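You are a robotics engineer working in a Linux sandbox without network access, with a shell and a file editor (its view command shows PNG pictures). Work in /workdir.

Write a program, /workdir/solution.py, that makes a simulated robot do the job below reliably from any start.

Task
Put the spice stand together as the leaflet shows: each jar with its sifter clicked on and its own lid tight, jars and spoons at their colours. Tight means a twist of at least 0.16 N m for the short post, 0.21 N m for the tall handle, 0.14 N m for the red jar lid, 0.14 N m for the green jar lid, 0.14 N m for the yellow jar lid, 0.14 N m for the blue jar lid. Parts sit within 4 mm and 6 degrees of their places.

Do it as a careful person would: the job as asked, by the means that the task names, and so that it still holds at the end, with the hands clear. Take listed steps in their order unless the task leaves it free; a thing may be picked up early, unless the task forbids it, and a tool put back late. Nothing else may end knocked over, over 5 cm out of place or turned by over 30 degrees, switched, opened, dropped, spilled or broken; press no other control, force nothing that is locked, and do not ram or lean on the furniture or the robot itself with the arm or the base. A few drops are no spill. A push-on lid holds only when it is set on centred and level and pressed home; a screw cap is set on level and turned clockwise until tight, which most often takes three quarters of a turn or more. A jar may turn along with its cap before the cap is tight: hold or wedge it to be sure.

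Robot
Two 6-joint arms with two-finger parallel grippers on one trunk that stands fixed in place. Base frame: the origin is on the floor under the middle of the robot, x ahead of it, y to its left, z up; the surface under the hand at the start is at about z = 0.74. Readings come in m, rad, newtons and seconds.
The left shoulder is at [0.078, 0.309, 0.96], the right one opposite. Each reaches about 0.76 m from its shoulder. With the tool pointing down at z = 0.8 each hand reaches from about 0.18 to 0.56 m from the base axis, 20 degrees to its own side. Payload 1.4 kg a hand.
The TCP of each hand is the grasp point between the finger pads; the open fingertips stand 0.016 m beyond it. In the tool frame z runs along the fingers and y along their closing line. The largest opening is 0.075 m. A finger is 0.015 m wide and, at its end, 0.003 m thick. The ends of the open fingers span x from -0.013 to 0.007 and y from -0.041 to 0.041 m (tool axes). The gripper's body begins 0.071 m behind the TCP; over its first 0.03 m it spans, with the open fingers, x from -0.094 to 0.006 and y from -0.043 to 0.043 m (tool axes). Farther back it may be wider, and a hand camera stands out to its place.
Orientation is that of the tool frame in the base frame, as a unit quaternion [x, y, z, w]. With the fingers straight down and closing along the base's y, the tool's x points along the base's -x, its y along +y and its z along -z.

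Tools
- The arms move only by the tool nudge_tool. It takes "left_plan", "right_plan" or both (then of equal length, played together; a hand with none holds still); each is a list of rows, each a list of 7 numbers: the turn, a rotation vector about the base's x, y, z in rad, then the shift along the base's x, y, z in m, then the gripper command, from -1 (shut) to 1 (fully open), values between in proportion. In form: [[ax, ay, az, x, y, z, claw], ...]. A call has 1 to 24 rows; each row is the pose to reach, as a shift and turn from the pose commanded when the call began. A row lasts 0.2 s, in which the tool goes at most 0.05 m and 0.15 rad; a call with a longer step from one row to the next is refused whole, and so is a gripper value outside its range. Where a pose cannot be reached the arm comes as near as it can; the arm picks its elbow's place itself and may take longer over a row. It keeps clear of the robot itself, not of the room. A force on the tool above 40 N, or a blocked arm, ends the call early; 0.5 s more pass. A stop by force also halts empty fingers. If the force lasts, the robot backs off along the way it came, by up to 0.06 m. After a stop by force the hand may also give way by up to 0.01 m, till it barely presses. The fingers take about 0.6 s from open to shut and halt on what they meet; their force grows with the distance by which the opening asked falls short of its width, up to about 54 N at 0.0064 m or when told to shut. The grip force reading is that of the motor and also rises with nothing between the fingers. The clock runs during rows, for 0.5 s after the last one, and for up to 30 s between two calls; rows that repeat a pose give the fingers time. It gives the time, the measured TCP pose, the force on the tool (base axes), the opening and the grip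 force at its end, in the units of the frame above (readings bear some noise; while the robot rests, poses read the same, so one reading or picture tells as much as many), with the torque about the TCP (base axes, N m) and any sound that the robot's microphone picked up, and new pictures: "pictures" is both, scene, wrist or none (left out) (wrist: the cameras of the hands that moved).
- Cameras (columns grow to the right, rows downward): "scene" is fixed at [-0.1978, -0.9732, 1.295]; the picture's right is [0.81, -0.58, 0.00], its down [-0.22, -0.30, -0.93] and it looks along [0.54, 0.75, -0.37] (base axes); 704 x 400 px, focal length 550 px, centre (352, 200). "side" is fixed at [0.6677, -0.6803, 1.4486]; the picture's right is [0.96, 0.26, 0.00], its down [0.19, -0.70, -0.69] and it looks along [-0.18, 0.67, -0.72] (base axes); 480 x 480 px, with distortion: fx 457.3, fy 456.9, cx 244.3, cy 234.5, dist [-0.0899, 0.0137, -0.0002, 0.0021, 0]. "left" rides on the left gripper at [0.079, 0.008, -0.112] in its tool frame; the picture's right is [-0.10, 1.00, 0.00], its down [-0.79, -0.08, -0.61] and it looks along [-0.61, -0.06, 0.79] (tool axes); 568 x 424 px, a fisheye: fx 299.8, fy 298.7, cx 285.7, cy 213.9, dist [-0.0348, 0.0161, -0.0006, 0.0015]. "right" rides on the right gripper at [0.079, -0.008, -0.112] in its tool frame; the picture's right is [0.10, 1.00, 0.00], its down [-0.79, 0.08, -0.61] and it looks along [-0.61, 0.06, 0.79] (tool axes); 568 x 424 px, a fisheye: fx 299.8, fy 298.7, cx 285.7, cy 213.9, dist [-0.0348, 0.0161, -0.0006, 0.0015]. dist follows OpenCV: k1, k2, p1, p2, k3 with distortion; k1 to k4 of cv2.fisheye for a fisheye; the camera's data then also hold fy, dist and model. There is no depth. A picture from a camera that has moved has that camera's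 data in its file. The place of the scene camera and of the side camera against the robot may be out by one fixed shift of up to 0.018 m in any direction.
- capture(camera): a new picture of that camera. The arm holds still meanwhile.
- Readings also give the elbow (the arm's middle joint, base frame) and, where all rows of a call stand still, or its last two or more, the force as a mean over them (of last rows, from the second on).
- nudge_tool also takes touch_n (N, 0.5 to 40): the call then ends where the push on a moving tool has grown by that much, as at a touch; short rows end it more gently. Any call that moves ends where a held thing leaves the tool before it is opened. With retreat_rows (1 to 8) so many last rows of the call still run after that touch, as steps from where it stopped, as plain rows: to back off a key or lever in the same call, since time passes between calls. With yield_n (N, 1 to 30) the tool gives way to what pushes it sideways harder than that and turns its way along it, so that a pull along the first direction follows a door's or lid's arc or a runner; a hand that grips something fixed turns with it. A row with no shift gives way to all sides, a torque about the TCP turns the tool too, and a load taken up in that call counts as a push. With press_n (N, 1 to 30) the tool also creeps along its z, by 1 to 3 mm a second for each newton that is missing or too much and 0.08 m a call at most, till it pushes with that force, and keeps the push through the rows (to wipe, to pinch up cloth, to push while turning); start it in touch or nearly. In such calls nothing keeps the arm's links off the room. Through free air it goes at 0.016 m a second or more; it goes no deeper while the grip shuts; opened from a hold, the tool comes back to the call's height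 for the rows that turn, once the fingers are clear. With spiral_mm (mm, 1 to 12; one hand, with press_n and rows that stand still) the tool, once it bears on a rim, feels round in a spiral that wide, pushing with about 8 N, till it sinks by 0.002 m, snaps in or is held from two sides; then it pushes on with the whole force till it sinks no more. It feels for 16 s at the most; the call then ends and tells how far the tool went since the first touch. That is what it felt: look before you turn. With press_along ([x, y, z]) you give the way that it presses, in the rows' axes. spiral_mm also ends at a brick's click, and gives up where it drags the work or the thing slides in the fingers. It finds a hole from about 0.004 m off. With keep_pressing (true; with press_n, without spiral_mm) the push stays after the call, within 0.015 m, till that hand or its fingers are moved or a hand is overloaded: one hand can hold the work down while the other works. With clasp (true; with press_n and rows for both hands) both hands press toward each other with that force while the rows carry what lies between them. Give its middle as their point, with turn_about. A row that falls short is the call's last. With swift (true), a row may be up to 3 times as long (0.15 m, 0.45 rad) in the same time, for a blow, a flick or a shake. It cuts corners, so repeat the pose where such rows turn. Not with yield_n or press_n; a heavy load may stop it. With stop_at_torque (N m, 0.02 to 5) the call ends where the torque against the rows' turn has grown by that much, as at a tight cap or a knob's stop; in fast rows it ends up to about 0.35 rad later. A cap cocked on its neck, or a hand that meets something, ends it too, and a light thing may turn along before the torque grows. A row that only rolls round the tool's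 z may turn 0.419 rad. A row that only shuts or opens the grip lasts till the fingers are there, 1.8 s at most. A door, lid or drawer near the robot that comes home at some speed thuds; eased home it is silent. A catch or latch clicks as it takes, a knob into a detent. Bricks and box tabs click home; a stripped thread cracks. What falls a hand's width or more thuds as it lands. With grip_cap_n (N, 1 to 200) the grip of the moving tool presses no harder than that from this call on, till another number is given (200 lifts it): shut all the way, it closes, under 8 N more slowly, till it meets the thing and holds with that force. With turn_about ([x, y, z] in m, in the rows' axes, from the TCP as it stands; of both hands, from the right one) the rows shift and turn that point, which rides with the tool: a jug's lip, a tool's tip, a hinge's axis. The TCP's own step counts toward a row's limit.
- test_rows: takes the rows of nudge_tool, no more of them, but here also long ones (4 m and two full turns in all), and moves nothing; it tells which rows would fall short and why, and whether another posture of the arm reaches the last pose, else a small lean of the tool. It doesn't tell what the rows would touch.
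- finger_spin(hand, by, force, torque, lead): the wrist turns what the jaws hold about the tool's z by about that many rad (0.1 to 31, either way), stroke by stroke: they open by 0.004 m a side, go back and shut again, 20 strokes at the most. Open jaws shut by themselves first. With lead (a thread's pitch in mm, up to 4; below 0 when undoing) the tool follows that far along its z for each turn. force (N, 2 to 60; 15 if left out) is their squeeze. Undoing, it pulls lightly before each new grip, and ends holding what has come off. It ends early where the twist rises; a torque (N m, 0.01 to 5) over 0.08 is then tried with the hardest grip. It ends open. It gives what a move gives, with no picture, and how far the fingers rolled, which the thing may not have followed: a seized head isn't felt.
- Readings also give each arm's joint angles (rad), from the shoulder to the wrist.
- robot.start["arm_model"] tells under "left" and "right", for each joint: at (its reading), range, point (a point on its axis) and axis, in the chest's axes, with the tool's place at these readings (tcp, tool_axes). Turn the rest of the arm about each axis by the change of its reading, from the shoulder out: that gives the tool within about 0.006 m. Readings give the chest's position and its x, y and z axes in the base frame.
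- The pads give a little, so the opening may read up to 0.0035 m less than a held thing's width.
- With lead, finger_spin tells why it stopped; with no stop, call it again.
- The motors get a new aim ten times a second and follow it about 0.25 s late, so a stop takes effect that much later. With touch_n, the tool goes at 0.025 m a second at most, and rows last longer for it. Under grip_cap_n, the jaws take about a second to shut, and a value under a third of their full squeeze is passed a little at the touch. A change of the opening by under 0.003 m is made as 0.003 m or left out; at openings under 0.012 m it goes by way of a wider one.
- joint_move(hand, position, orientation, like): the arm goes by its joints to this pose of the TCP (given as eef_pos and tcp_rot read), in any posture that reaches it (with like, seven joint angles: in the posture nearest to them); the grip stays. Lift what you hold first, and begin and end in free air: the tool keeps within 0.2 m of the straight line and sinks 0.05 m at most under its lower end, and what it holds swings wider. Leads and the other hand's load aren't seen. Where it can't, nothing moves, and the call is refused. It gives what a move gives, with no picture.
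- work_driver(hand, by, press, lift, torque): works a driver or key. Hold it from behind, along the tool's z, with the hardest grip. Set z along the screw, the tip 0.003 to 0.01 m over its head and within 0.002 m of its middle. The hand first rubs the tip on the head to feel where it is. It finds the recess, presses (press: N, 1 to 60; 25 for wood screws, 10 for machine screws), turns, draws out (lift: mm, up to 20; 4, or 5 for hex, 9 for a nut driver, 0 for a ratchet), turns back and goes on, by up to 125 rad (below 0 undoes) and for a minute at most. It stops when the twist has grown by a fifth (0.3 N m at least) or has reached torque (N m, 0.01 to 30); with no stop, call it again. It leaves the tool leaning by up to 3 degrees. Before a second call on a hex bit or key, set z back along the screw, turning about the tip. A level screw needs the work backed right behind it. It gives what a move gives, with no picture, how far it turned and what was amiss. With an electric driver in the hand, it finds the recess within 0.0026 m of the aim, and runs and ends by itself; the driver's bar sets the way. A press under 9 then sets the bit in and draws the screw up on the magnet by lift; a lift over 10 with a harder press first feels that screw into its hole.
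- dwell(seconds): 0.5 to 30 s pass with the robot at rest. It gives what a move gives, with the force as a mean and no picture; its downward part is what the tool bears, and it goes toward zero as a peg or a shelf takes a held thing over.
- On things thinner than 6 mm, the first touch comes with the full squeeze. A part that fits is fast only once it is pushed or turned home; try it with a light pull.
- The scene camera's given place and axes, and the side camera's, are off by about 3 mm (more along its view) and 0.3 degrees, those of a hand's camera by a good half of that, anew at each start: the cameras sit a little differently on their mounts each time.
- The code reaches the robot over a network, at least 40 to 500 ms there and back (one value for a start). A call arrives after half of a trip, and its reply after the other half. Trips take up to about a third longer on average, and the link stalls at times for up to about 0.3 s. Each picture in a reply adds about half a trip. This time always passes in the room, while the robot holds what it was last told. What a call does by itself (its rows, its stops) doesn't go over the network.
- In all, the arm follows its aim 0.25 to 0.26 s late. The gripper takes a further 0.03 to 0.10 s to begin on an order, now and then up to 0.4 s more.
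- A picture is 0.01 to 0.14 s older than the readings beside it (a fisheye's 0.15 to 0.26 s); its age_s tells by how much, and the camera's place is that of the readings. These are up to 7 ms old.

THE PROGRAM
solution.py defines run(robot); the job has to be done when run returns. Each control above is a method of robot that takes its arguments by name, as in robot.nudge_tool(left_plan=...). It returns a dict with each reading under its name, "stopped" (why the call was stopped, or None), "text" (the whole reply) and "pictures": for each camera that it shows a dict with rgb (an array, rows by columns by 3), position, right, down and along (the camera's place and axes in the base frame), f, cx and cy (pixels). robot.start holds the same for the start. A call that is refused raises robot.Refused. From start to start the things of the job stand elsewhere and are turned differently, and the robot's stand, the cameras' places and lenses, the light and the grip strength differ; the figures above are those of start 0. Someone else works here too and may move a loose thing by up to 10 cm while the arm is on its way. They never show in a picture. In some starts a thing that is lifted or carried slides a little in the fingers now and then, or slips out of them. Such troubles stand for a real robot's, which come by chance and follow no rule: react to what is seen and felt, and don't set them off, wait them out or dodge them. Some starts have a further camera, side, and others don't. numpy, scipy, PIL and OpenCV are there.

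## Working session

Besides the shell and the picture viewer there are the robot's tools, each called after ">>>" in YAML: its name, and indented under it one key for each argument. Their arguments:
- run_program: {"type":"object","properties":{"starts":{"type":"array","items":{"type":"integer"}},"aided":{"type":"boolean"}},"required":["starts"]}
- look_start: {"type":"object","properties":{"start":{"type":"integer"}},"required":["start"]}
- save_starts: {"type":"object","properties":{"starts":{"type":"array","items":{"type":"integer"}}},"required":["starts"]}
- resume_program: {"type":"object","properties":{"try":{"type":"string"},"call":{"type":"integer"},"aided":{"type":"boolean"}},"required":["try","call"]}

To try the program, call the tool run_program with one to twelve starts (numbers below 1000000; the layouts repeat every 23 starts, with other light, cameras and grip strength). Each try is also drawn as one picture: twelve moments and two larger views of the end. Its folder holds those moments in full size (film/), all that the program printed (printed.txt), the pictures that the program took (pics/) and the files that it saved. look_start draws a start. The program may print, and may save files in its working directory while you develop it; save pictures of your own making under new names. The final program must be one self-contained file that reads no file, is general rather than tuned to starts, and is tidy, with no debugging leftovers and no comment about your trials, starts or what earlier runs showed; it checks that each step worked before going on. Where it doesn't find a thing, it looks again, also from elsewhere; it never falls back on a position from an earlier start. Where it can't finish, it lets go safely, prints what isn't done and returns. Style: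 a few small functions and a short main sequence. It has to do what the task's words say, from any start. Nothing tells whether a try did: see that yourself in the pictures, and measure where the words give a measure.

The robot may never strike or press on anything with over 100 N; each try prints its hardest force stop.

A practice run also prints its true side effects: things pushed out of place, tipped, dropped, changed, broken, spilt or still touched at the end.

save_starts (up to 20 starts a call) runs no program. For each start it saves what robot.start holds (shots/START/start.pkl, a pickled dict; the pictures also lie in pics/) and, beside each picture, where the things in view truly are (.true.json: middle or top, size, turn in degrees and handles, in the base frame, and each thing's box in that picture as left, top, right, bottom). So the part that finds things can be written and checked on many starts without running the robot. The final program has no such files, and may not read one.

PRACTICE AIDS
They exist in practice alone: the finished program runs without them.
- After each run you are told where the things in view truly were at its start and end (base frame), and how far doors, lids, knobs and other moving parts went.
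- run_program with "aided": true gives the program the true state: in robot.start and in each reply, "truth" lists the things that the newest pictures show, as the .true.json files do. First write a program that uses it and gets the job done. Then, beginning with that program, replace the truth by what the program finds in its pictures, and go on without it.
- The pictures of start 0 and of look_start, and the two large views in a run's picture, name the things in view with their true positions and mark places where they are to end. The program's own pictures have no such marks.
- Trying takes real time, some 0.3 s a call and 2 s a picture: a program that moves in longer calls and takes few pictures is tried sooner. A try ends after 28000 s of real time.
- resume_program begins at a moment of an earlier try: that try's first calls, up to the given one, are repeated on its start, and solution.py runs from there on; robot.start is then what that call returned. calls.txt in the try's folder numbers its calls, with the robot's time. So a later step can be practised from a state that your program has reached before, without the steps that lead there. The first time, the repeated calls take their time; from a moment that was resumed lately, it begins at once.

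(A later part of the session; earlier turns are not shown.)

View /workdir/pics/a.png

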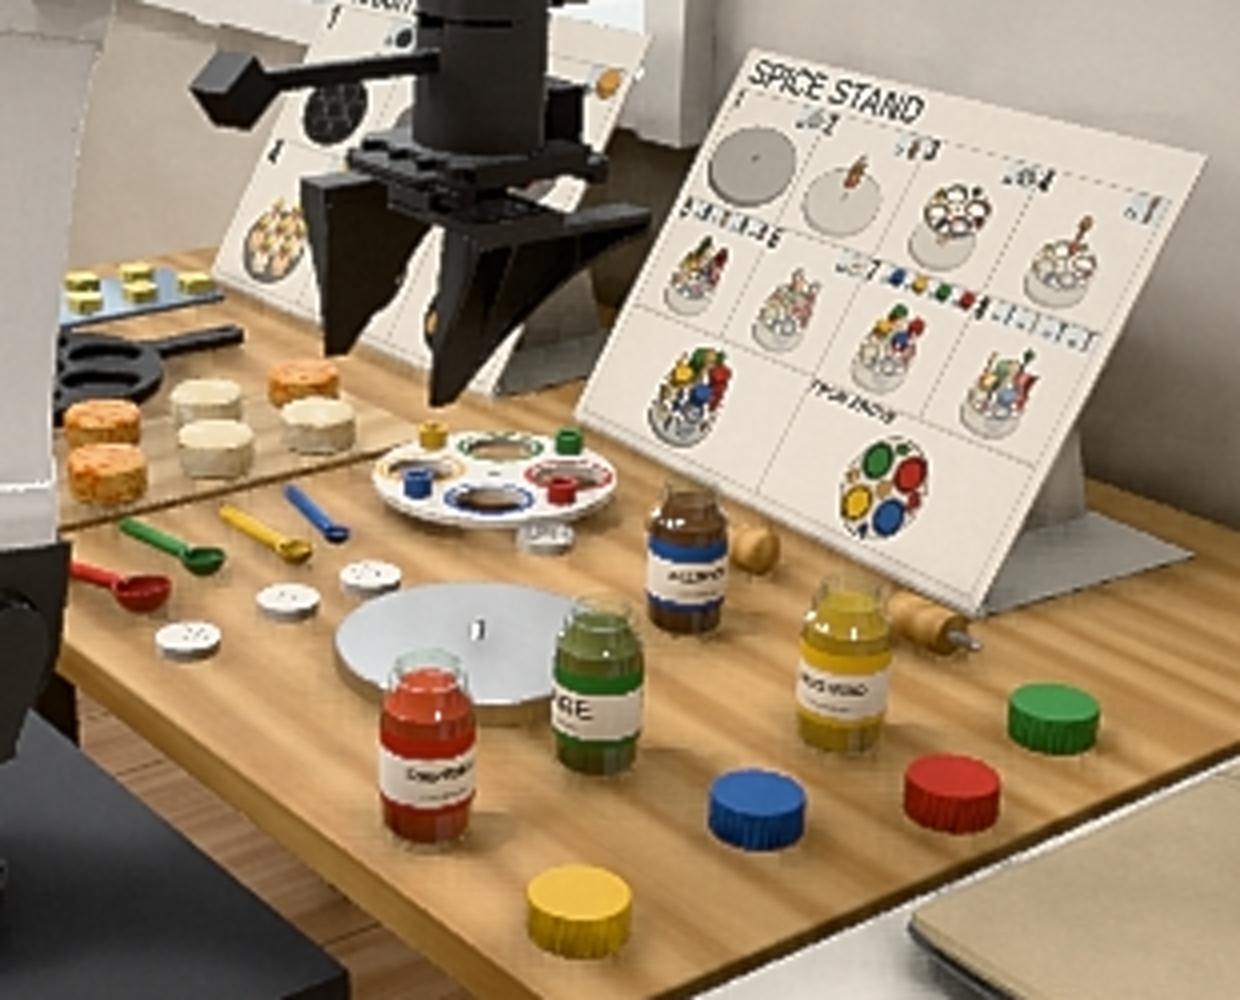

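View /workdir/pics/b.png

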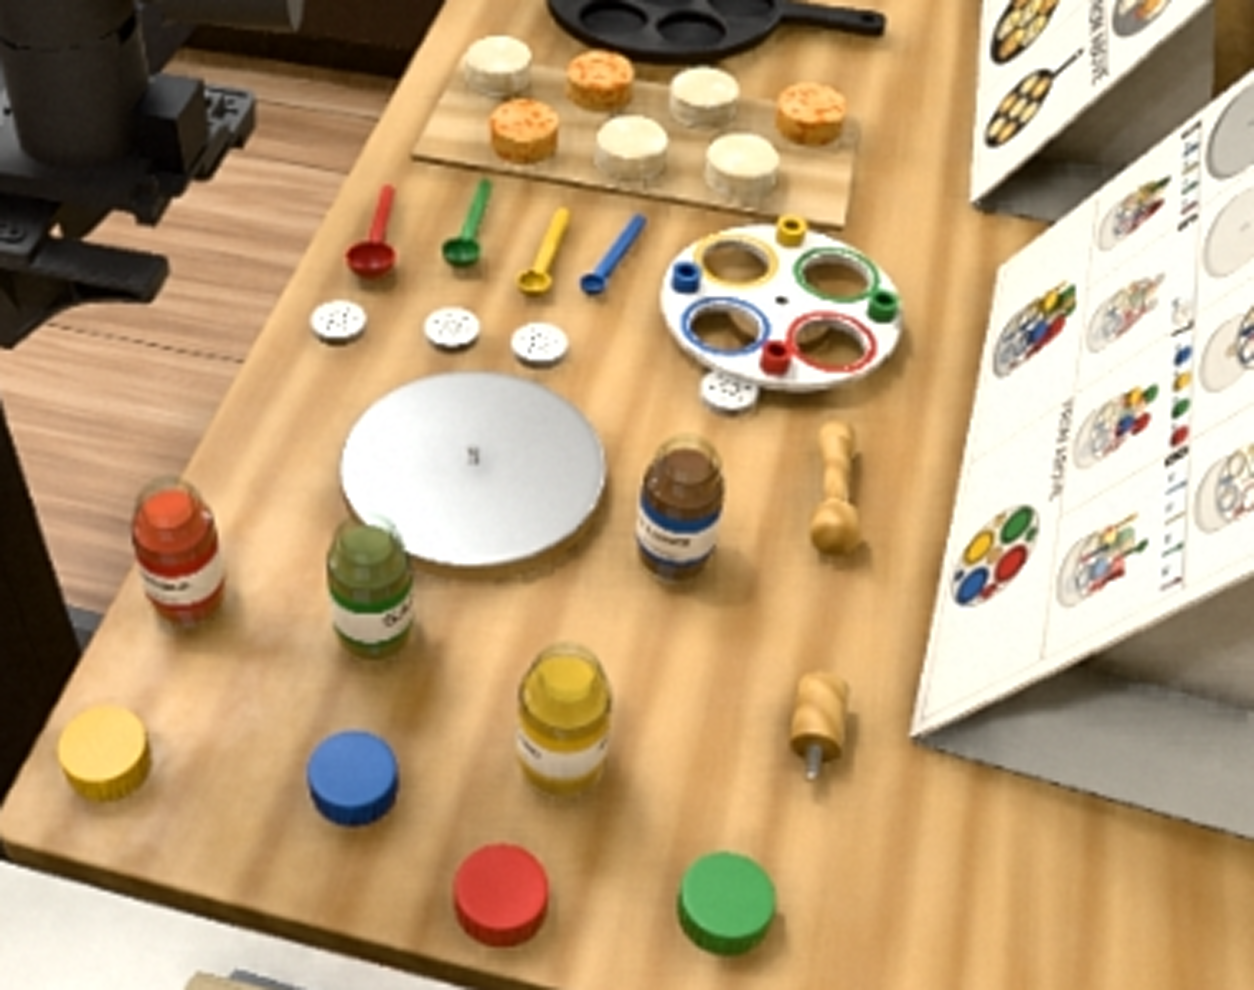

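View /workdir/pics/c.png

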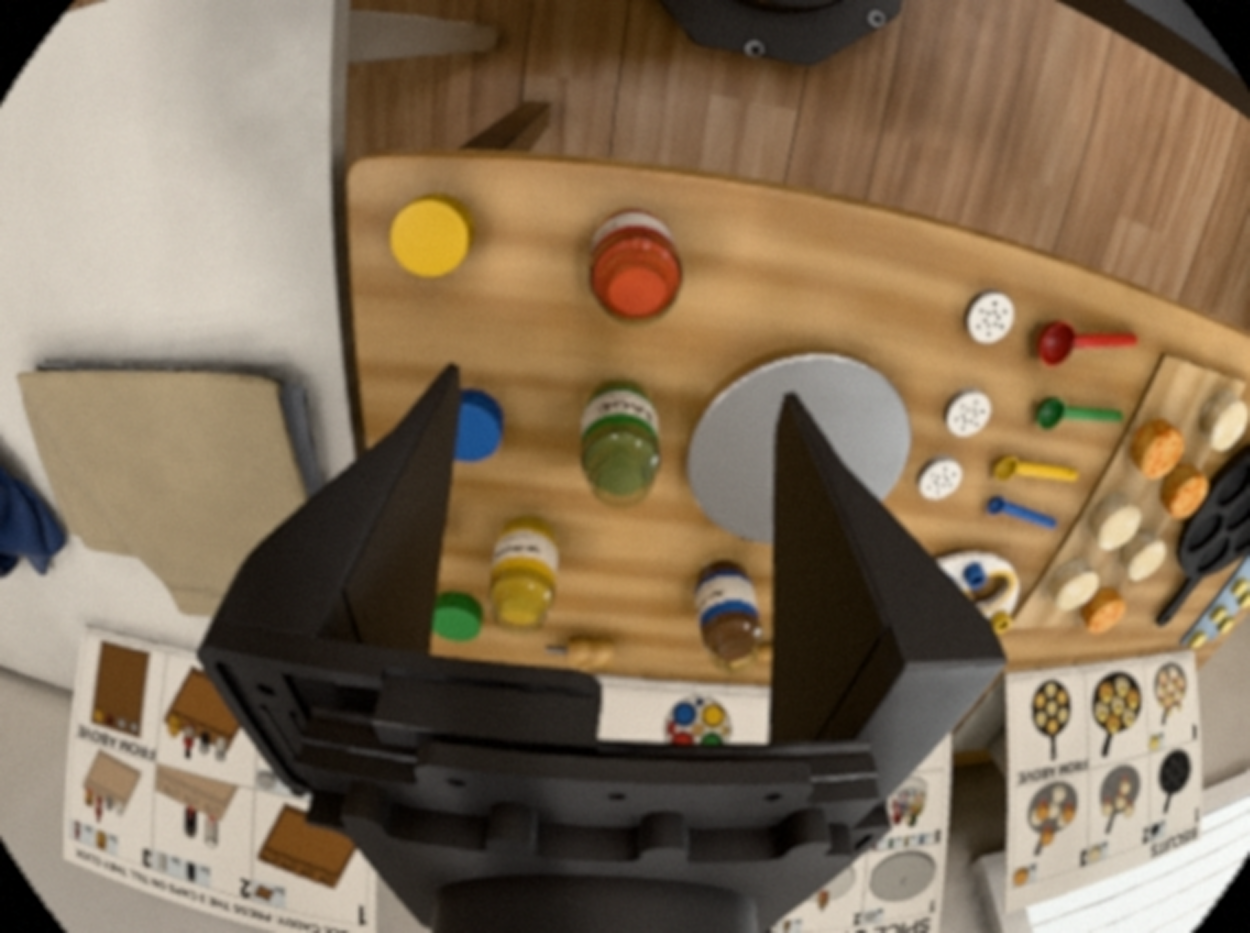

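```bash
cd /workdir; cat > tools_truth.py <<'E'
import json,glob,pickle,numpy as np
def things(s):
    out=[]
    for f in sorted(glob.glob(f'/workdir/shots/{s}/pics/*.true.json')):
        for t in json.load(open(f))['things']:
            if not any(o['name']==t['name'] and np.allclose(o['centre'],t['centre'],atol=0.003) for o in out): out.append(t)
    return sorted(out,key=lambda t:t['name'])
def start(s): return pickle.load(open(f'/workdir/shots/{s}/start.pkl','rb'))
E
python3 -c "
from tools_truth import *
for s in range(24):
    st=start(s)
    print('START',s,list(st['pictures']),st['left_eef_pos'],st['right_eef_pos'],st['chest position'])
    for t in things(s):
        if s<3 or any(k in t['name'] for k in ('base','plate','post','handle')): print('   ',t['name'],t['centre'],t['size'],t['yaw'],t['tilt'],t['foot_top_z'],{k:v for k,v in t.items() if k not in ('name','centre','size','yaw','tilt','foot_top_z','box')})
"
```

```text
START 0 ['scene', 'right', 'left', 'side'] [0.2762, 0.4399, 0.9904] [0.331, -0.216, 0.9966] [0.0, 0.0, 0.9599]
    allspice spice jar [0.63, -0.095, 0.785] [0.046, 0.046, 0.091] -21.0 0 [0.74, 0.831] {}
    blue measuring spoon [0.54, 0.166, 0.745] [0.019, 0.01, 0.096] 168.0 90 [0.74, 0.75] {}
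    green jar lid [0.696, -0.314, 0.75] [0.046, 0.046, 0.021] -90.0 0 [0.74, 0.761] {}
    green measuring spoon [0.432, 0.171, 0.746] [0.029, 0.015, 0.105] -176.0 87 [0.735, 0.757] {}
    holder plate [0.664, 0.133, 0.763] [0.164, 0.164, 0.022] -87.0 0 [0.752, 0.774] {}
    mustard spice jar [0.598, -0.253, 0.785] [0.046, 0.046, 0.091] -66.0 0 [0.74, 0.831] {}
    paprika spice jar [0.364, -0.202, 0.785] [0.046, 0.046, 0.091] 170.0 0 [0.74, 0.831] {}
    red jar lid [0.588, -0.339, 0.75] [0.046, 0.046, 0.021] -97.0 0 [0.74, 0.761] {}
    red measuring spoon [0.369, 0.142, 0.746] [0.036, 0.019, 0.112] -170.0 84 [0.731, 0.761] {}
    sage spice jar [0.476, -0.197, 0.785] [0.046, 0.046, 0.091] -96.0 0 [0.74, 0.831] {}
    short post [0.728, -0.205, 0.753] [0.027, 0.027, 0.06] -90.0 90 [0.74, 0.767] {}
    spice stand base [0.499, -0.066, 0.754] [0.164, 0.164, 0.028] -89.0 0 [0.74, 0.768] {}
    tall handle [0.718, -0.025, 0.753] [0.03, 0.03, 0.097] 13.0 87 [0.731, 0.775] {}
    white sifter [0.372, 0.044, 0.744] [0.037, 0.037, 0.009] -84.0 0 [0.74, 0.749] {}
    white sifter [0.45, 0.058, 0.744] [0.037, 0.037, 0.009] 82.0 0 [0.74, 0.749] {}
    yellow measuring spoon [0.493, 0.155, 0.745] [0.024, 0.013, 0.1] 179.0 88 [0.738, 0.753] {}
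START 1 ['scene', 'right', 'left', 'side'] [0.2594, 0.0933, 1.0222] [0.3368, -0.2068, 0.9587] [-0.0, -0.0002, 0.9601]
    allspice spice jar [0.669, -0.14, 0.785] [0.046, 0.046, 0.091] 174.0 0 [0.74, 0.831] {}
    blue measuring spoon [0.535, 0.165, 0.745] [0.019, 0.01, 0.096] 180.0 90 [0.74, 0.75] {}
    green jar lid [0.704, -0.346, 0.75] [0.046, 0.046, 0.021] -90.0 0 [0.74, 0.761] {}
    green measuring spoon [0.43, 0.143, 0.746] [0.029, 0.015, 0.105] -179.0 87 [0.735, 0.757] {}
    holder plate [0.65, 0.122, 0.763] [0.164, 0.164, 0.022] -85.0 0 [0.752, 0.774] {}
    mustard spice jar [0.583, -0.223, 0.785] [0.046, 0.046, 0.091] 74.0 0 [0.74, 0.831] {}
    paprika spice jar [0.384, -0.142, 0.785] [0.046, 0.046, 0.091] 80.0 0 [0.74, 0.831] {}
    red jar lid [0.584, -0.318, 0.75] [0.046, 0.046, 0.021] 69.0 0 [0.74, 0.761] {}
    red measuring spoon [0.38, 0.157, 0.746] [0.036, 0.019, 0.112] -180.0 84 [0.731, 0.761] {}
    sage spice jar [0.394, -0.226, 0.785] [0.046, 0.046, 0.091] -111.0 0 [0.74, 0.831] {}
    short post [0.668, -0.253, 0.753] [0.027, 0.027, 0.06] 131.0 90 [0.74, 0.767] {}
    spice stand base [0.532, -0.086, 0.754] [0.164, 0.164, 0.028] -96.0 0 [0.74, 0.768] {}
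    tall handle [0.372, -0.047, 0.754] [0.03, 0.03, 0.097] -10.0 87 [0.736, 0.771] {}
    white sifter [0.378, 0.041, 0.744] [0.037, 0.037, 0.009] -168.0 0 [0.74, 0.749] {}
    white sifter [0.445, 0.049, 0.744] [0.037, 0.037, 0.009] 79.0 0 [0.74, 0.749] {}
    yellow measuring spoon [0.497, 0.165, 0.745] [0.024, 0.013, 0.1] 180.0 88 [0.738, 0.753] {}
START 2 ['scene', 'right', 'left', 'side'] [0.258, 0.0935, 1.0018] [0.2793, -0.1758, 1.0105] [-0.0001, -0.0001, 0.96]
    allspice spice jar [0.646, -0.013, 0.785] [0.046, 0.046, 0.091] -64.0 0 [0.74, 0.831] {}
    blue measuring spoon [0.554, 0.174, 0.745] [0.019, 0.01, 0.096] -173.0 90 [0.74, 0.75] {}
    green jar lid [0.755, -0.24, 0.75] [0.046, 0.046, 0.021] -23.0 0 [0.74, 0.761] {}
    green measuring spoon [0.437, 0.16, 0.746] [0.029, 0.015, 0.105] 180.0 87 [0.735, 0.757] {}
    holder plate [0.576, 0.129, 0.763] [0.164, 0.164, 0.022] -173.0 0 [0.751, 0.774] {}
    mustard spice jar [0.603, -0.231, 0.785] [0.046, 0.046, 0.091] -58.0 0 [0.74, 0.831] {}
    paprika spice jar [0.367, -0.153, 0.785] [0.046, 0.046, 0.091] 11.0 0 [0.74, 0.831] {}
    red jar lid [0.539, -0.323, 0.75] [0.046, 0.046, 0.021] -16.0 0 [0.74, 0.761] {}
    red measuring spoon [0.385, 0.165, 0.746] [0.036, 0.019, 0.112] 178.0 84 [0.731, 0.761] {}
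    sage spice jar [0.496, -0.231, 0.785] [0.046, 0.046, 0.091] -85.0 0 [0.74, 0.831] {}
    short post [0.732, -0.032, 0.753] [0.027, 0.027, 0.06] -91.0 90 [0.74, 0.767] {}
    spice stand base [0.506, -0.078, 0.754] [0.164, 0.164, 0.028] -89.0 0 [0.74, 0.768] {}
    tall handle [0.725, -0.346, 0.753] [0.03, 0.03, 0.097] -82.0 87 [0.731, 0.775] {}
    white sifter [0.361, 0.052, 0.744] [0.037, 0.037, 0.009] 16.0 0 [0.74, 0.749] {}
    white sifter [0.44, 0.067, 0.744] [0.037, 0.037, 0.009] 68.0 0 [0.74, 0.749] {}
    yellow measuring spoon [0.491, 0.164, 0.746] [0.024, 0.013, 0.1] 179.0 90 [0.74, 0.753] {}
START 3 ['scene', 'right', 'left', 'side'] [0.2692, 0.452, 0.9596] [0.3395, -0.2013, 0.9593] [0.0001, -0.0001, 0.9601]
    holder plate [0.68, 0.173, 0.763] [0.164, 0.164, 0.022] -93.0 0 [0.752, 0.774] {}
    short post [0.64, -0.015, 0.753] [0.027, 0.027, 0.06] -180.0 90 [0.74, 0.767] {}
    spice stand base [0.458, -0.016, 0.754] [0.164, 0.164, 0.028] 177.0 0 [0.74, 0.768] {}
    tall handle [0.682, 0.042, 0.753] [0.03, 0.03, 0.097] -98.0 87 [0.731, 0.776] {}
START 4 ['scene', 'right', 'left', 'side'] [0.3079, 0.1376, 0.9813] [0.3035, -0.1388, 0.9907] [0.0003, -0.0001, 0.9601]
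    holder plate [0.405, 0.229, 0.763] [0.164, 0.164, 0.022] -44.0 0 [0.752, 0.774] {}
    short post [0.737, 0.036, 0.753] [0.027, 0.027, 0.06] 71.0 90 [0.74, 0.767] {}
    spice stand base [0.462, 0.019, 0.754] [0.164, 0.164, 0.028] 48.0 0 [0.74, 0.768] {}
    tall handle [0.585, 0.105, 0.753] [0.03, 0.03, 0.097] -13.0 87 [0.731, 0.776] {}
START 5 ['scene', 'right', 'left', 'side'] [0.322, 0.0928, 0.959] [0.3015, -0.1327, 0.9589] [-0.0, 0.0, 0.96]
    holder plate [0.414, 0.244, 0.763] [0.164, 0.164, 0.022] -45.0 0 [0.752, 0.774] {}
    short post [0.576, 0.144, 0.753] [0.027, 0.027, 0.06] -50.0 90 [0.74, 0.767] {}
    spice stand base [0.451, -0.004, 0.754] [0.164, 0.164, 0.028] -42.0 0 [0.74, 0.768] {}
    tall handle [0.436, -0.207, 0.753] [0.03, 0.03, 0.097] 171.0 87 [0.731, 0.776] {}
START 6 ['scene', 'right', 'left', 'side'] [0.2777, 0.4431, 0.956] [0.3048, -0.5514, 0.9596] [-0.0, -0.0001, 0.9599]
    holder plate [0.69, 0.156, 0.763] [0.164, 0.164, 0.022] -91.0 0 [0.752, 0.774] {}
    short post [0.622, -0.054, 0.753] [0.027, 0.027, 0.06] 39.0 90 [0.74, 0.767] {}
    spice stand base [0.486, -0.017, 0.754] [0.164, 0.164, 0.028] -92.0 0 [0.74, 0.768] {}
    tall handle [0.725, -0.121, 0.753] [0.03, 0.03, 0.097] -89.0 87 [0.731, 0.776] {}
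START 7 ['scene', 'right', 'left', 'side'] [0.322, 0.1012, 0.9598] [0.2979, -0.1511, 1.0066] [0.0001, 0.0001, 0.96]
    holder plate [0.59, 0.223, 0.762] [0.164, 0.164, 0.022] 94.0 8 [0.738, 0.785] {}
    short post [0.624, -0.098, 0.753] [0.027, 0.027, 0.06] 160.0 90 [0.74, 0.767] {}
    spice stand base [0.463, 0.003, 0.754] [0.164, 0.164, 0.028] 5.0 0 [0.74, 0.768] {}
    tall handle [0.324, -0.01, 0.754] [0.03, 0.03, 0.097] 176.0 87 [0.734, 0.773] {}
START 8 ['scene', 'right', 'left', 'side'] [0.3234, 0.077, 0.9602] [0.3566, -0.2244, 0.9588] [-0.0, 0.0001, 0.96]
    holder plate [0.604, 0.124, 0.763] [0.164, 0.164, 0.022] -93.0 0 [0.752, 0.774] {}
    short post [0.654, -0.055, 0.753] [0.027, 0.027, 0.06] 97.0 90 [0.74, 0.767] {}
    spice stand base [0.455, -0.075, 0.754] [0.164, 0.164, 0.028] -90.0 0 [0.74, 0.768] {}
    tall handle [0.732, -0.295, 0.753] [0.03, 0.03, 0.097] -94.0 87 [0.731, 0.776] {}
START 9 ['scene', 'right', 'left', 'side'] [0.3157, 0.0941, 0.9599] [0.3376, -0.2046, 0.9593] [0.0001, 0.0, 0.96]
    holder plate [0.615, 0.13, 0.763] [0.164, 0.164, 0.022] -90.0 0 [0.752, 0.774] {}
    short post [0.627, -0.086, 0.753] [0.027, 0.027, 0.06] 45.0 90 [0.74, 0.767] {}
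    spice stand base [0.472, -0.079, 0.754] [0.164, 0.164, 0.028] 87.0 0 [0.74, 0.768] {}
    tall handle [0.668, -0.283, 0.753] [0.03, 0.03, 0.097] -73.0 87 [0.731, 0.776] {}
START 10 ['scene', 'right', 'left', 'side'] [0.3254, 0.0865, 0.9587] [0.3412, -0.1978, 0.9589] [0.0001, 0.0001, 0.96]
    holder plate [0.678, 0.175, 0.763] [0.164, 0.164, 0.022] -93.0 0 [0.752, 0.774] {}
    short post [0.685, -0.044, 0.753] [0.027, 0.027, 0.06] -143.0 90 [0.74, 0.767] {}
    spice stand base [0.505, -0.025, 0.754] [0.164, 0.164, 0.028] -90.0 0 [0.74, 0.768] {}
    tall handle [0.625, -0.012, 0.753] [0.03, 0.03, 0.097] -18.0 87 [0.731, 0.776] {}
START 11 ['scene', 'right', 'left', 'side'] [0.3075, 0.1372, 0.9584] [0.2766, -0.4388, 0.9557] [0.0002, -0.0002, 0.96]
    holder plate [0.374, 0.247, 0.761] [0.164, 0.164, 0.022] -52.0 2 [0.747, 0.776] {}
    short post [0.646, 0.113, 0.753] [0.027, 0.027, 0.06] -42.0 90 [0.74, 0.767] {}
    spice stand base [0.507, 0.089, 0.754] [0.164, 0.164, 0.028] -47.0 0 [0.74, 0.768] {}
    tall handle [0.402, -0.006, 0.753] [0.03, 0.03, 0.097] -86.0 87 [0.731, 0.776] {}
START 12 ['scene', 'right', 'left', 'side'] [0.2544, 0.0955, 1.014] [0.2924, -0.1601, 1.0057] [-0.0002, 0.0, 0.96]
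    holder plate [0.414, 0.244, 0.763] [0.164, 0.164, 0.022] -45.0 0 [0.752, 0.774] {}
    short post [0.551, 0.218, 0.753] [0.027, 0.027, 0.06] 90.0 90 [0.74, 0.767] {}
    spice stand base [0.475, 0.009, 0.754] [0.164, 0.164, 0.028] -37.0 0 [0.74, 0.768] {}
    tall handle [0.601, 0.15, 0.753] [0.03, 0.03, 0.097] -17.0 87 [0.731, 0.776] {}
START 13 ['scene', 'right', 'left', 'side'] [0.2774, 0.4429, 0.9577] [0.3042, -0.5483, 0.9604] [-0.0001, 0.0, 0.96]
    holder plate [0.661, 0.17, 0.763] [0.164, 0.164, 0.022] -97.0 0 [0.752, 0.774] {}
    short post [0.687, -0.032, 0.753] [0.027, 0.027, 0.06] 17.0 90 [0.74, 0.767] {}
    spice stand base [0.54, -0.037, 0.754] [0.164, 0.164, 0.028] -78.0 0 [0.74, 0.768] {}
    tall handle [0.379, -0.099, 0.753] [0.03, 0.03, 0.097] -140.0 87 [0.731, 0.776] {}
START 14 ['scene', 'right', 'left', 'side'] [0.307, 0.139, 0.9588] [0.3439, -0.1934, 0.9583] [0.0, 0.0, 0.96]
    holder plate [0.697, 0.151, 0.763] [0.164, 0.164, 0.022] -88.0 0 [0.752, 0.774] {}
    short post [0.742, -0.083, 0.753] [0.027, 0.027, 0.06] -166.0 90 [0.74, 0.767] {}
    spice stand base [0.515, -0.036, 0.754] [0.164, 0.164, 0.028] -90.0 0 [0.74, 0.768] {}
    tall handle [0.375, 0.021, 0.753] [0.03, 0.03, 0.097] 170.0 87 [0.731, 0.776] {}
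START 15 ['scene', 'right', 'left', 'side'] [0.2961, 0.1549, 1.0041] [0.262, -0.4621, 1.0196] [-0.0001, -0.0001, 0.9601]
    holder plate [0.665, 0.23, 0.763] [0.164, 0.164, 0.022] -90.0 0 [0.752, 0.774] {}
    short post [0.397, -0.003, 0.753] [0.027, 0.027, 0.06] 102.0 90 [0.74, 0.767] {}
    spice stand base [0.537, 0.007, 0.754] [0.164, 0.164, 0.028] 167.0 0 [0.74, 0.768] {}
    tall handle [0.717, -0.012, 0.753] [0.03, 0.03, 0.097] -12.0 87 [0.731, 0.776] {}
START 16 ['scene', 'right', 'left', 'side'] [0.322, 0.0846, 0.9596] [0.3006, -0.1454, 0.9876] [-0.0, 0.0, 0.9599]
    holder plate [0.466, 0.215, 0.763] [0.164, 0.164, 0.022] -89.0 2 [0.748, 0.777] {}
    short post [0.498, 0.001, 0.753] [0.027, 0.027, 0.06] -161.0 90 [0.74, 0.767] {}
    spice stand base [0.352, 0.017, 0.754] [0.164, 0.164, 0.028] -90.0 0 [0.74, 0.768] {}
    tall handle [0.547, -0.107, 0.753] [0.03, 0.03, 0.097] -95.0 87 [0.731, 0.776] {}
START 17 ['scene', 'right', 'left', 'side'] [0.2892, 0.4158, 0.956] [0.3222, -0.2255, 1.0014] [-0.0, -0.0002, 0.9601]
    holder plate [0.605, 0.106, 0.763] [0.164, 0.164, 0.022] -84.0 0 [0.752, 0.774] {}
    short post [0.598, -0.053, 0.753] [0.027, 0.027, 0.06] -95.0 90 [0.74, 0.767] {}
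    spice stand base [0.386, -0.095, 0.754] [0.164, 0.164, 0.028] -4.0 0 [0.74, 0.768] {}
    tall handle [0.634, -0.151, 0.753] [0.03, 0.03, 0.097] 19.0 87 [0.731, 0.776] {}
START 18 ['scene', 'right', 'left', 'side'] [0.2921, 0.4184, 0.9588] [0.3173, -0.2342, 0.9591] [0.0, 0.0001, 0.9598]
    holder plate [0.601, 0.12, 0.762] [0.164, 0.164, 0.022] 101.0 8 [0.737, 0.788] {}
    short post [0.666, -0.069, 0.753] [0.027, 0.027, 0.06] 101.0 90 [0.74, 0.767] {}
    spice stand base [0.466, -0.08, 0.754] [0.164, 0.164, 0.028] 92.0 0 [0.74, 0.768] {}
    tall handle [0.334, -0.104, 0.753] [0.03, 0.03, 0.097] -176.0 87 [0.731, 0.775] {}
START 19 ['scene', 'right', 'left', 'side'] [0.2672, 0.0565, 0.9594] [0.3773, -0.2066, 0.9589] [-0.0, 0.0, 0.96]
    holder plate [0.41, 0.237, 0.763] [0.164, 0.164, 0.022] -50.0 0 [0.752, 0.774] {}
    short post [0.615, 0.003, 0.753] [0.027, 0.027, 0.06] -5.0 90 [0.74, 0.767] {}
    spice stand base [0.445, -0.014, 0.754] [0.164, 0.164, 0.028] -45.0 0 [0.74, 0.768] {}
    tall handle [0.571, 0.123, 0.753] [0.03, 0.03, 0.097] -40.0 87 [0.731, 0.776] {}
START 20 ['scene', 'right', 'left', 'side'] [0.2759, 0.4464, 0.957] [0.2478, -0.4795, 1.013] [0.0001, 0.0, 0.9601]
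    holder plate [0.665, 0.18, 0.763] [0.164, 0.164, 0.022] -90.0 0 [0.752, 0.774] {}
    short post [0.75, -0.017, 0.753] [0.027, 0.027, 0.06] -19.0 90 [0.74, 0.767] {}
    spice stand base [0.464, -0.031, 0.754] [0.164, 0.164, 0.028] 88.0 0 [0.74, 0.768] {}
    tall handle [0.634, 0.019, 0.753] [0.03, 0.03, 0.097] -96.0 87 [0.731, 0.776] {}
START 21 ['scene', 'right', 'left', 'side'] [0.308, 0.1361, 0.9586] [0.3481, -0.1848, 0.9585] [-0.0001, 0.0, 0.9599]
    holder plate [0.563, 0.178, 0.76] [0.164, 0.164, 0.022] -3.0 6 [0.737, 0.782] {}
    short post [0.377, 0.016, 0.753] [0.027, 0.027, 0.06] 75.0 90 [0.74, 0.767] {}
    spice stand base [0.502, -0.02, 0.754] [0.164, 0.164, 0.028] -86.0 0 [0.74, 0.768] {}
    tall handle [0.678, -0.121, 0.753] [0.03, 0.03, 0.097] -74.0 87 [0.731, 0.776] {}
START 22 ['scene', 'right', 'left', 'side'] [0.2696, 0.0392, 1.0012] [0.3742, -0.2934, 0.9589] [0.0, 0.0, 0.9601]
    holder plate [0.507, 0.104, 0.763] [0.164, 0.164, 0.022] -90.0 0 [0.752, 0.774] {}
    short post [0.236, 0.044, 0.753] [0.027, 0.027, 0.06] -91.0 90 [0.74, 0.767] {}
    spice stand base [0.375, -0.095, 0.754] [0.164, 0.164, 0.028] -93.0 0 [0.74, 0.768] {}
    tall handle [0.551, -0.352, 0.753] [0.03, 0.03, 0.097] -21.0 88 [0.731, 0.775] {}
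START 23 ['scene', 'right', 'left', 'side'] [0.2749, 0.439, 0.9556] [0.3349, -0.2094, 0.9584] [0.0, -0.0, 0.96]
    holder plate [0.664, 0.133, 0.763] [0.164, 0.164, 0.022] -87.0 0 [0.752, 0.774] {}
    short post [0.728, -0.205, 0.753] [0.027, 0.027, 0.06] -90.0 90 [0.74, 0.767] {}
    spice stand base [0.499, -0.066, 0.754] [0.164, 0.164, 0.028] -89.0 0 [0.74, 0.768] {}
    tall handle [0.718, -0.025, 0.753] [0.03, 0.03, 0.097] 13.0 87 [0.731, 0.775] {}
```

```bash
cd /workdir; python3 -c "
import cv2,numpy as np
ims=[cv2.imread(f'shots/{s}/pics/000_side.png') for s in range(24)]
ims=[cv2.putText(cv2.resize(i,(480,480)),str(k),(10,30),0,1,(0,0,255),2) for k,i in enumerate(ims)]
for j in range(2):
    cv2.imwrite(f'pics/m{j}.png',np.vstack([np.hstack(ims[j*12+r*4:j*12+r*4+4]) for r in range(3)]))
"
```

```text
(no output)
```

View /workdir/pics/m0.png

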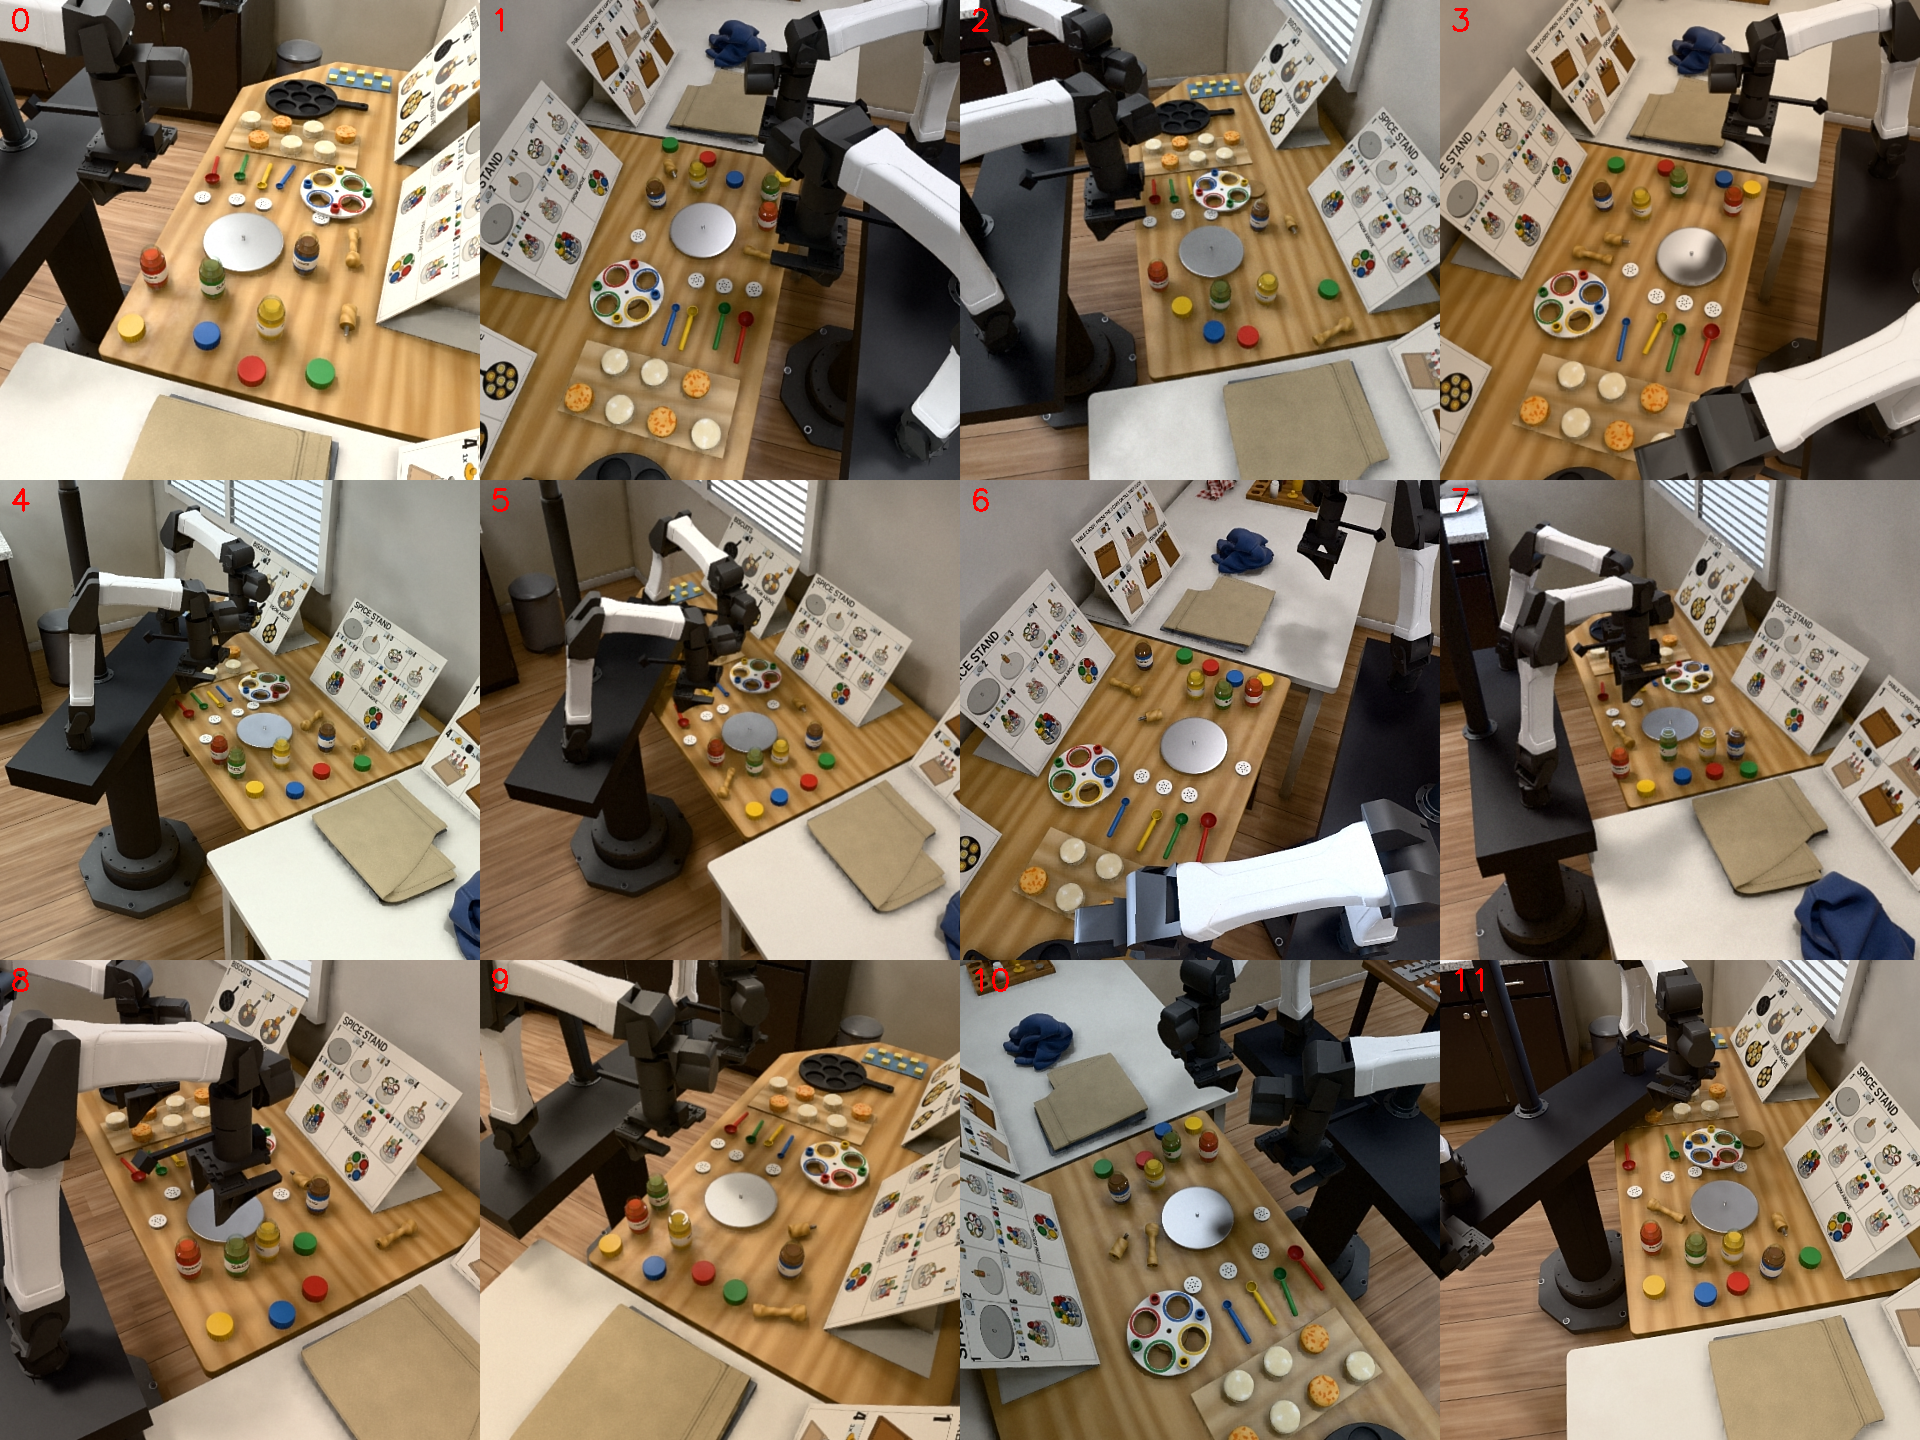

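View /workdir/pics/m1.png

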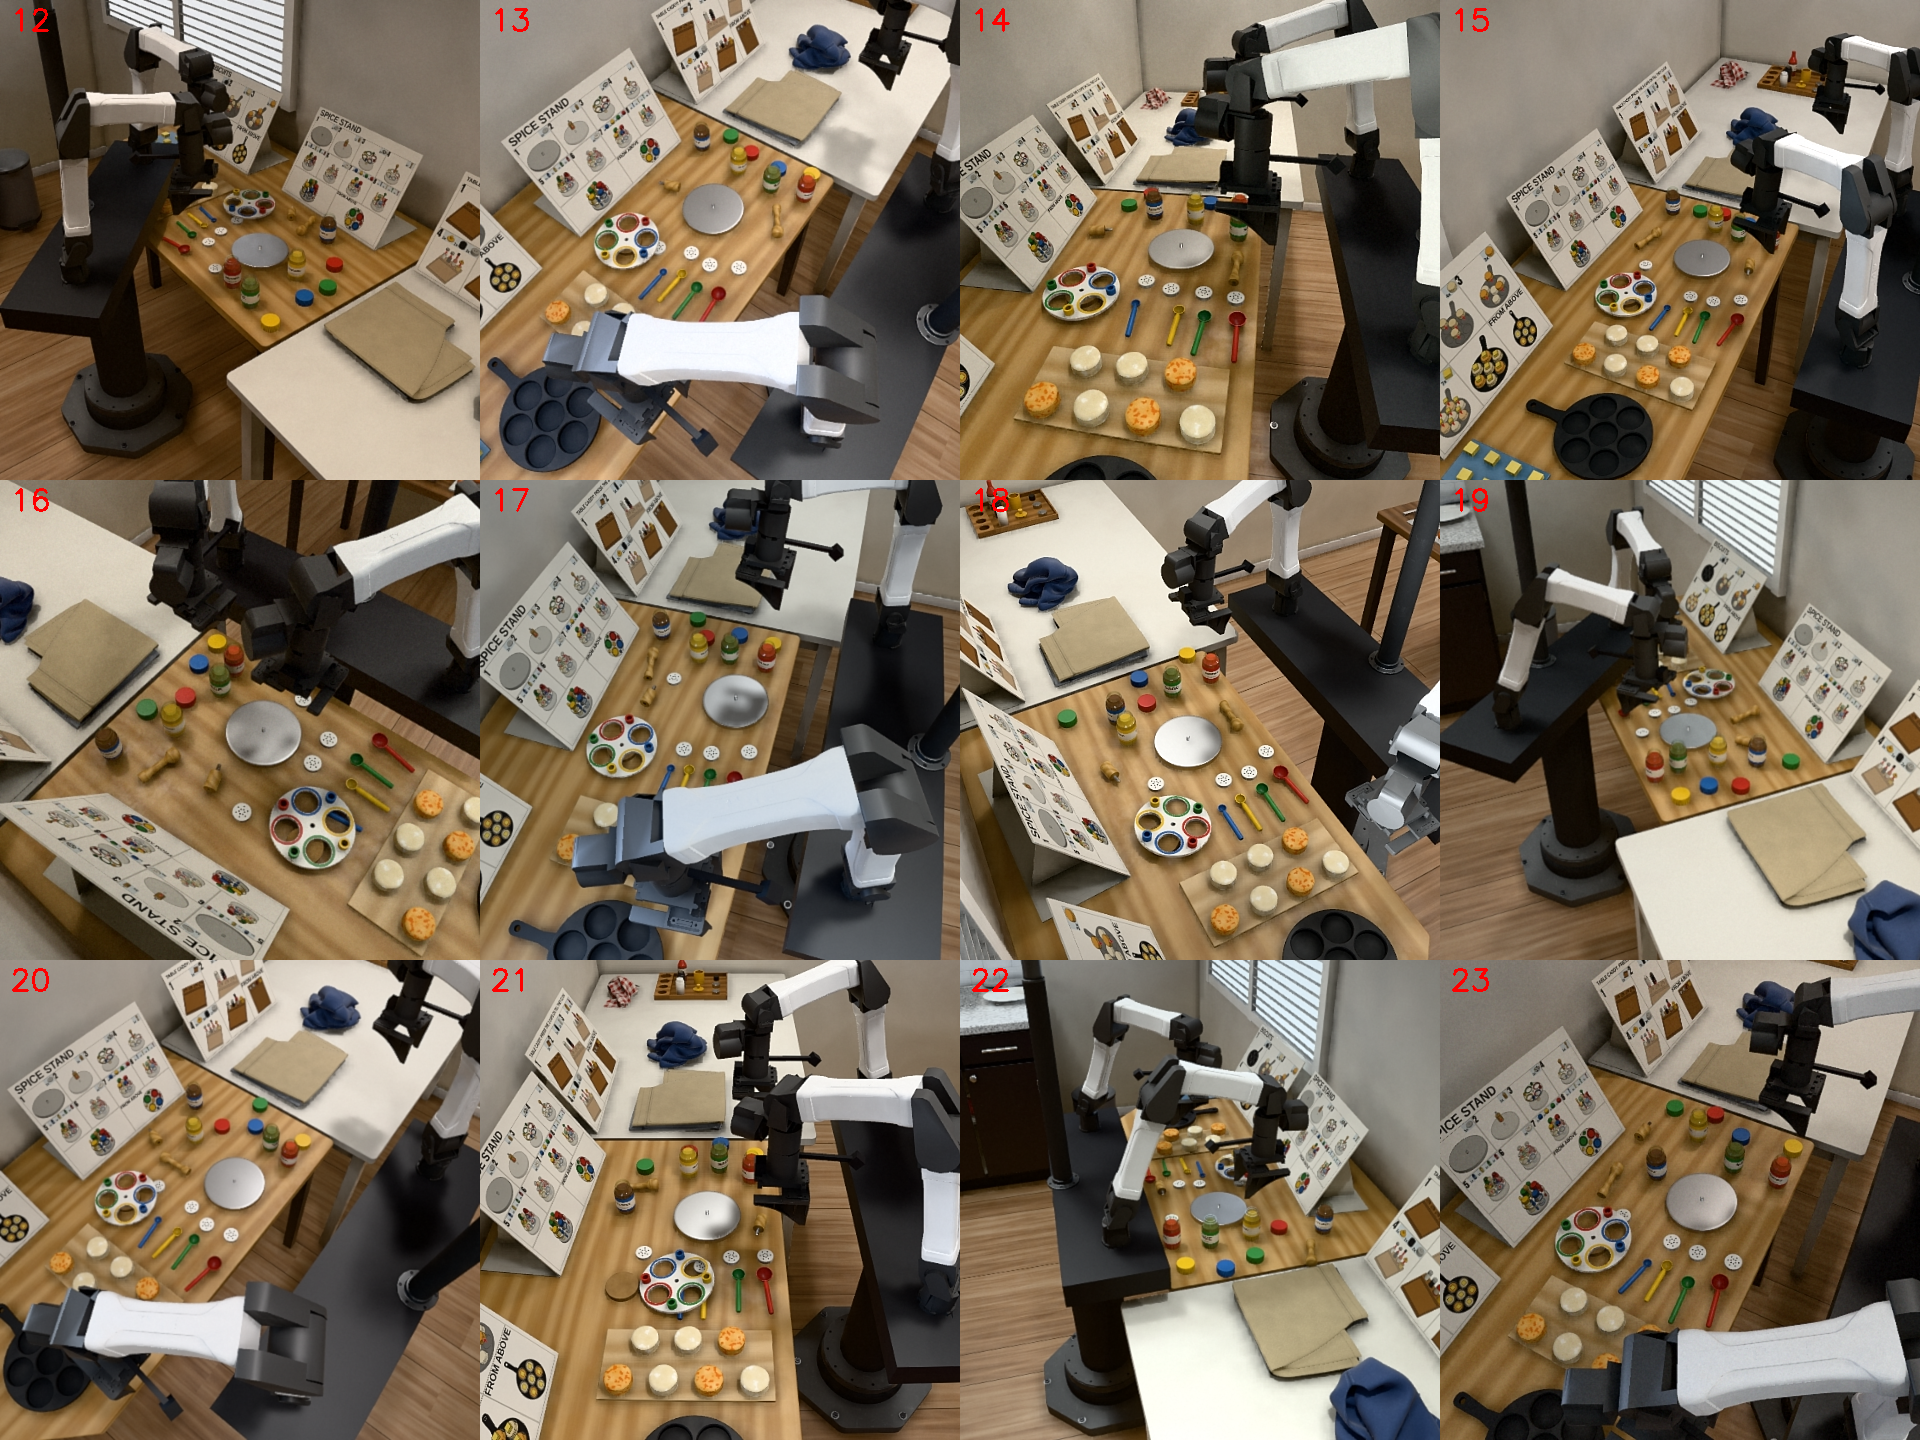

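>>> look_start:
  start: 7

```text
time_s: 0.0
left_eef_pos: [0.322, 0.1012, 0.9598]
left_tcp_rot: [0.0, 1.0, 0.0, 0.009]
left_force: [-0.2, 0.5, -0.4]
left_moment: [0.01, -0.02, 0.0]
left_finger_gap: 0.0749
left_grasp_force: 0.2
left_joint angles: [0.581, 0.346, 0.0, 1.496, 1.286, 1.581, 0.579]
left_elbow: [0.1509, 0.2399, 1.2081]
right_eef_pos: [0.2979, -0.1511, 1.0066]
right_tcp_rot: [0.0, 1.0, 0.007, 0.002]
right_force: [-0.2, -0.2, -0.5]
right_moment: [0.03, 0.02, 0.0]
right_finger_gap: 0.0749
right_grasp_force: 0.0
right_joint angles: [0.48, 0.173, 0.0, 1.531, 1.428, 1.56, 0.48]
right_elbow: [0.1181, -0.2699, 1.2201]
chest position: [0.0001, 0.0001, 0.96]
chest axes: [[1.0, 0.0, 0.0], [0.0, 1.0, 0.0], [0.0, 0.0, 1.0]]
pictures: runs/003_start7/pics/000_scene.png, runs/003_start7/pics/000_right.png, runs/003_start7/pics/000_left.png, runs/003_start7/pics/000_side.png
```

```bash
cd /workdir; mkdir -p dev; cat > dev/kin.py <<'E'
import numpy as np, pickle
from scipy.spatial.transform import Rotation as Rot
st=pickle.load(open('/workdir/shots/0/start.pkl','rb'))
class Arm:
    def __init__(s,m,chest):
        s.at=np.array(m['at']); s.rng=np.array(m['range']); s.pt=np.array(m['point'])+chest; s.ax=np.array(m['axis'])
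        s.tcp=np.array(m['tcp'])+chest; s.R=np.array(m['tool_axes']).T
    def fk(s,q):
        R=np.eye(3); t=np.zeros(3); pts=[]; axs=[]
        for i in range(7):
            pts.append(R@s.pt[i]+t); axs.append(R@s.ax[i])
            if i==2: continue
            a=s.ax[i]/np.linalg.norm(s.ax[i])
            Ri=Rot.from_rotvec(a*(q[i]-s.at[i])).as_matrix()
            t=R@(s.pt[i]-Ri@s.pt[i])+t; R=R@Ri
        return R@s.tcp+t,R@s.R,np.array(pts),np.array(axs)
if __name__=='__main__':
    np.set_printoptions(precision=4,suppress=True)
    for h in ('left','right'):
        a=Arm(st['arm_model'][h],np.array(st['chest position']))
        p,R,pts,axs=a.fk(np.array([0,0,0,np.pi/2,np.pi/2,np.pi/2,0]))
        print(h,p);print(R);print(pts);print(axs)
E
python3 dev/kin.py
```

```text
left [0.2809 0.3    1.0436]
[[-1.     -0.     -0.0001]
 [ 0.      1.      0.0001]
 [ 0.0001  0.     -1.    ]]
[[0.06   0.3    0.919 ]
 [0.08   0.3    0.9599]
 [0.08   0.3    0.9599]
 [0.08   0.3    1.2239]
 [0.325  0.2999 1.2839]
 [0.3645 0.2999 1.2099]
 [0.325  0.3    1.1746]]
[[ 0.      0.     -1.    ]
 [ 0.0001  1.0001  0.    ]
 [ 0.      0.      0.    ]
 [ 0.0001  1.0001  0.    ]
 [ 0.0001  1.0001  0.    ]
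 [ 0.9999 -0.0001 -0.0001]
 [ 0.0001 -0.0001  1.    ]]
right [ 0.281  -0.3     1.0436]
[[-1.     -0.0001 -0.0001]
 [-0.0001  1.     -0.0001]
 [ 0.0001 -0.0001 -1.    ]]
[[ 0.06   -0.3     0.919 ]
 [ 0.08   -0.2999  0.9599]
 [ 0.08   -0.2999  0.9599]
 [ 0.08   -0.3     1.2239]
 [ 0.325  -0.2999  1.2839]
 [ 0.3645 -0.3     1.2099]
 [ 0.325  -0.3     1.1746]]
[[ 0.      0.      1.    ]
 [-0.      1.      0.    ]
 [ 0.      0.      0.    ]
 [-0.      1.     -0.    ]
 [-0.      1.     -0.    ]
 [-1.     -0.0001  0.0001]
 [-0.0001 -0.0001 -1.    ]]
```

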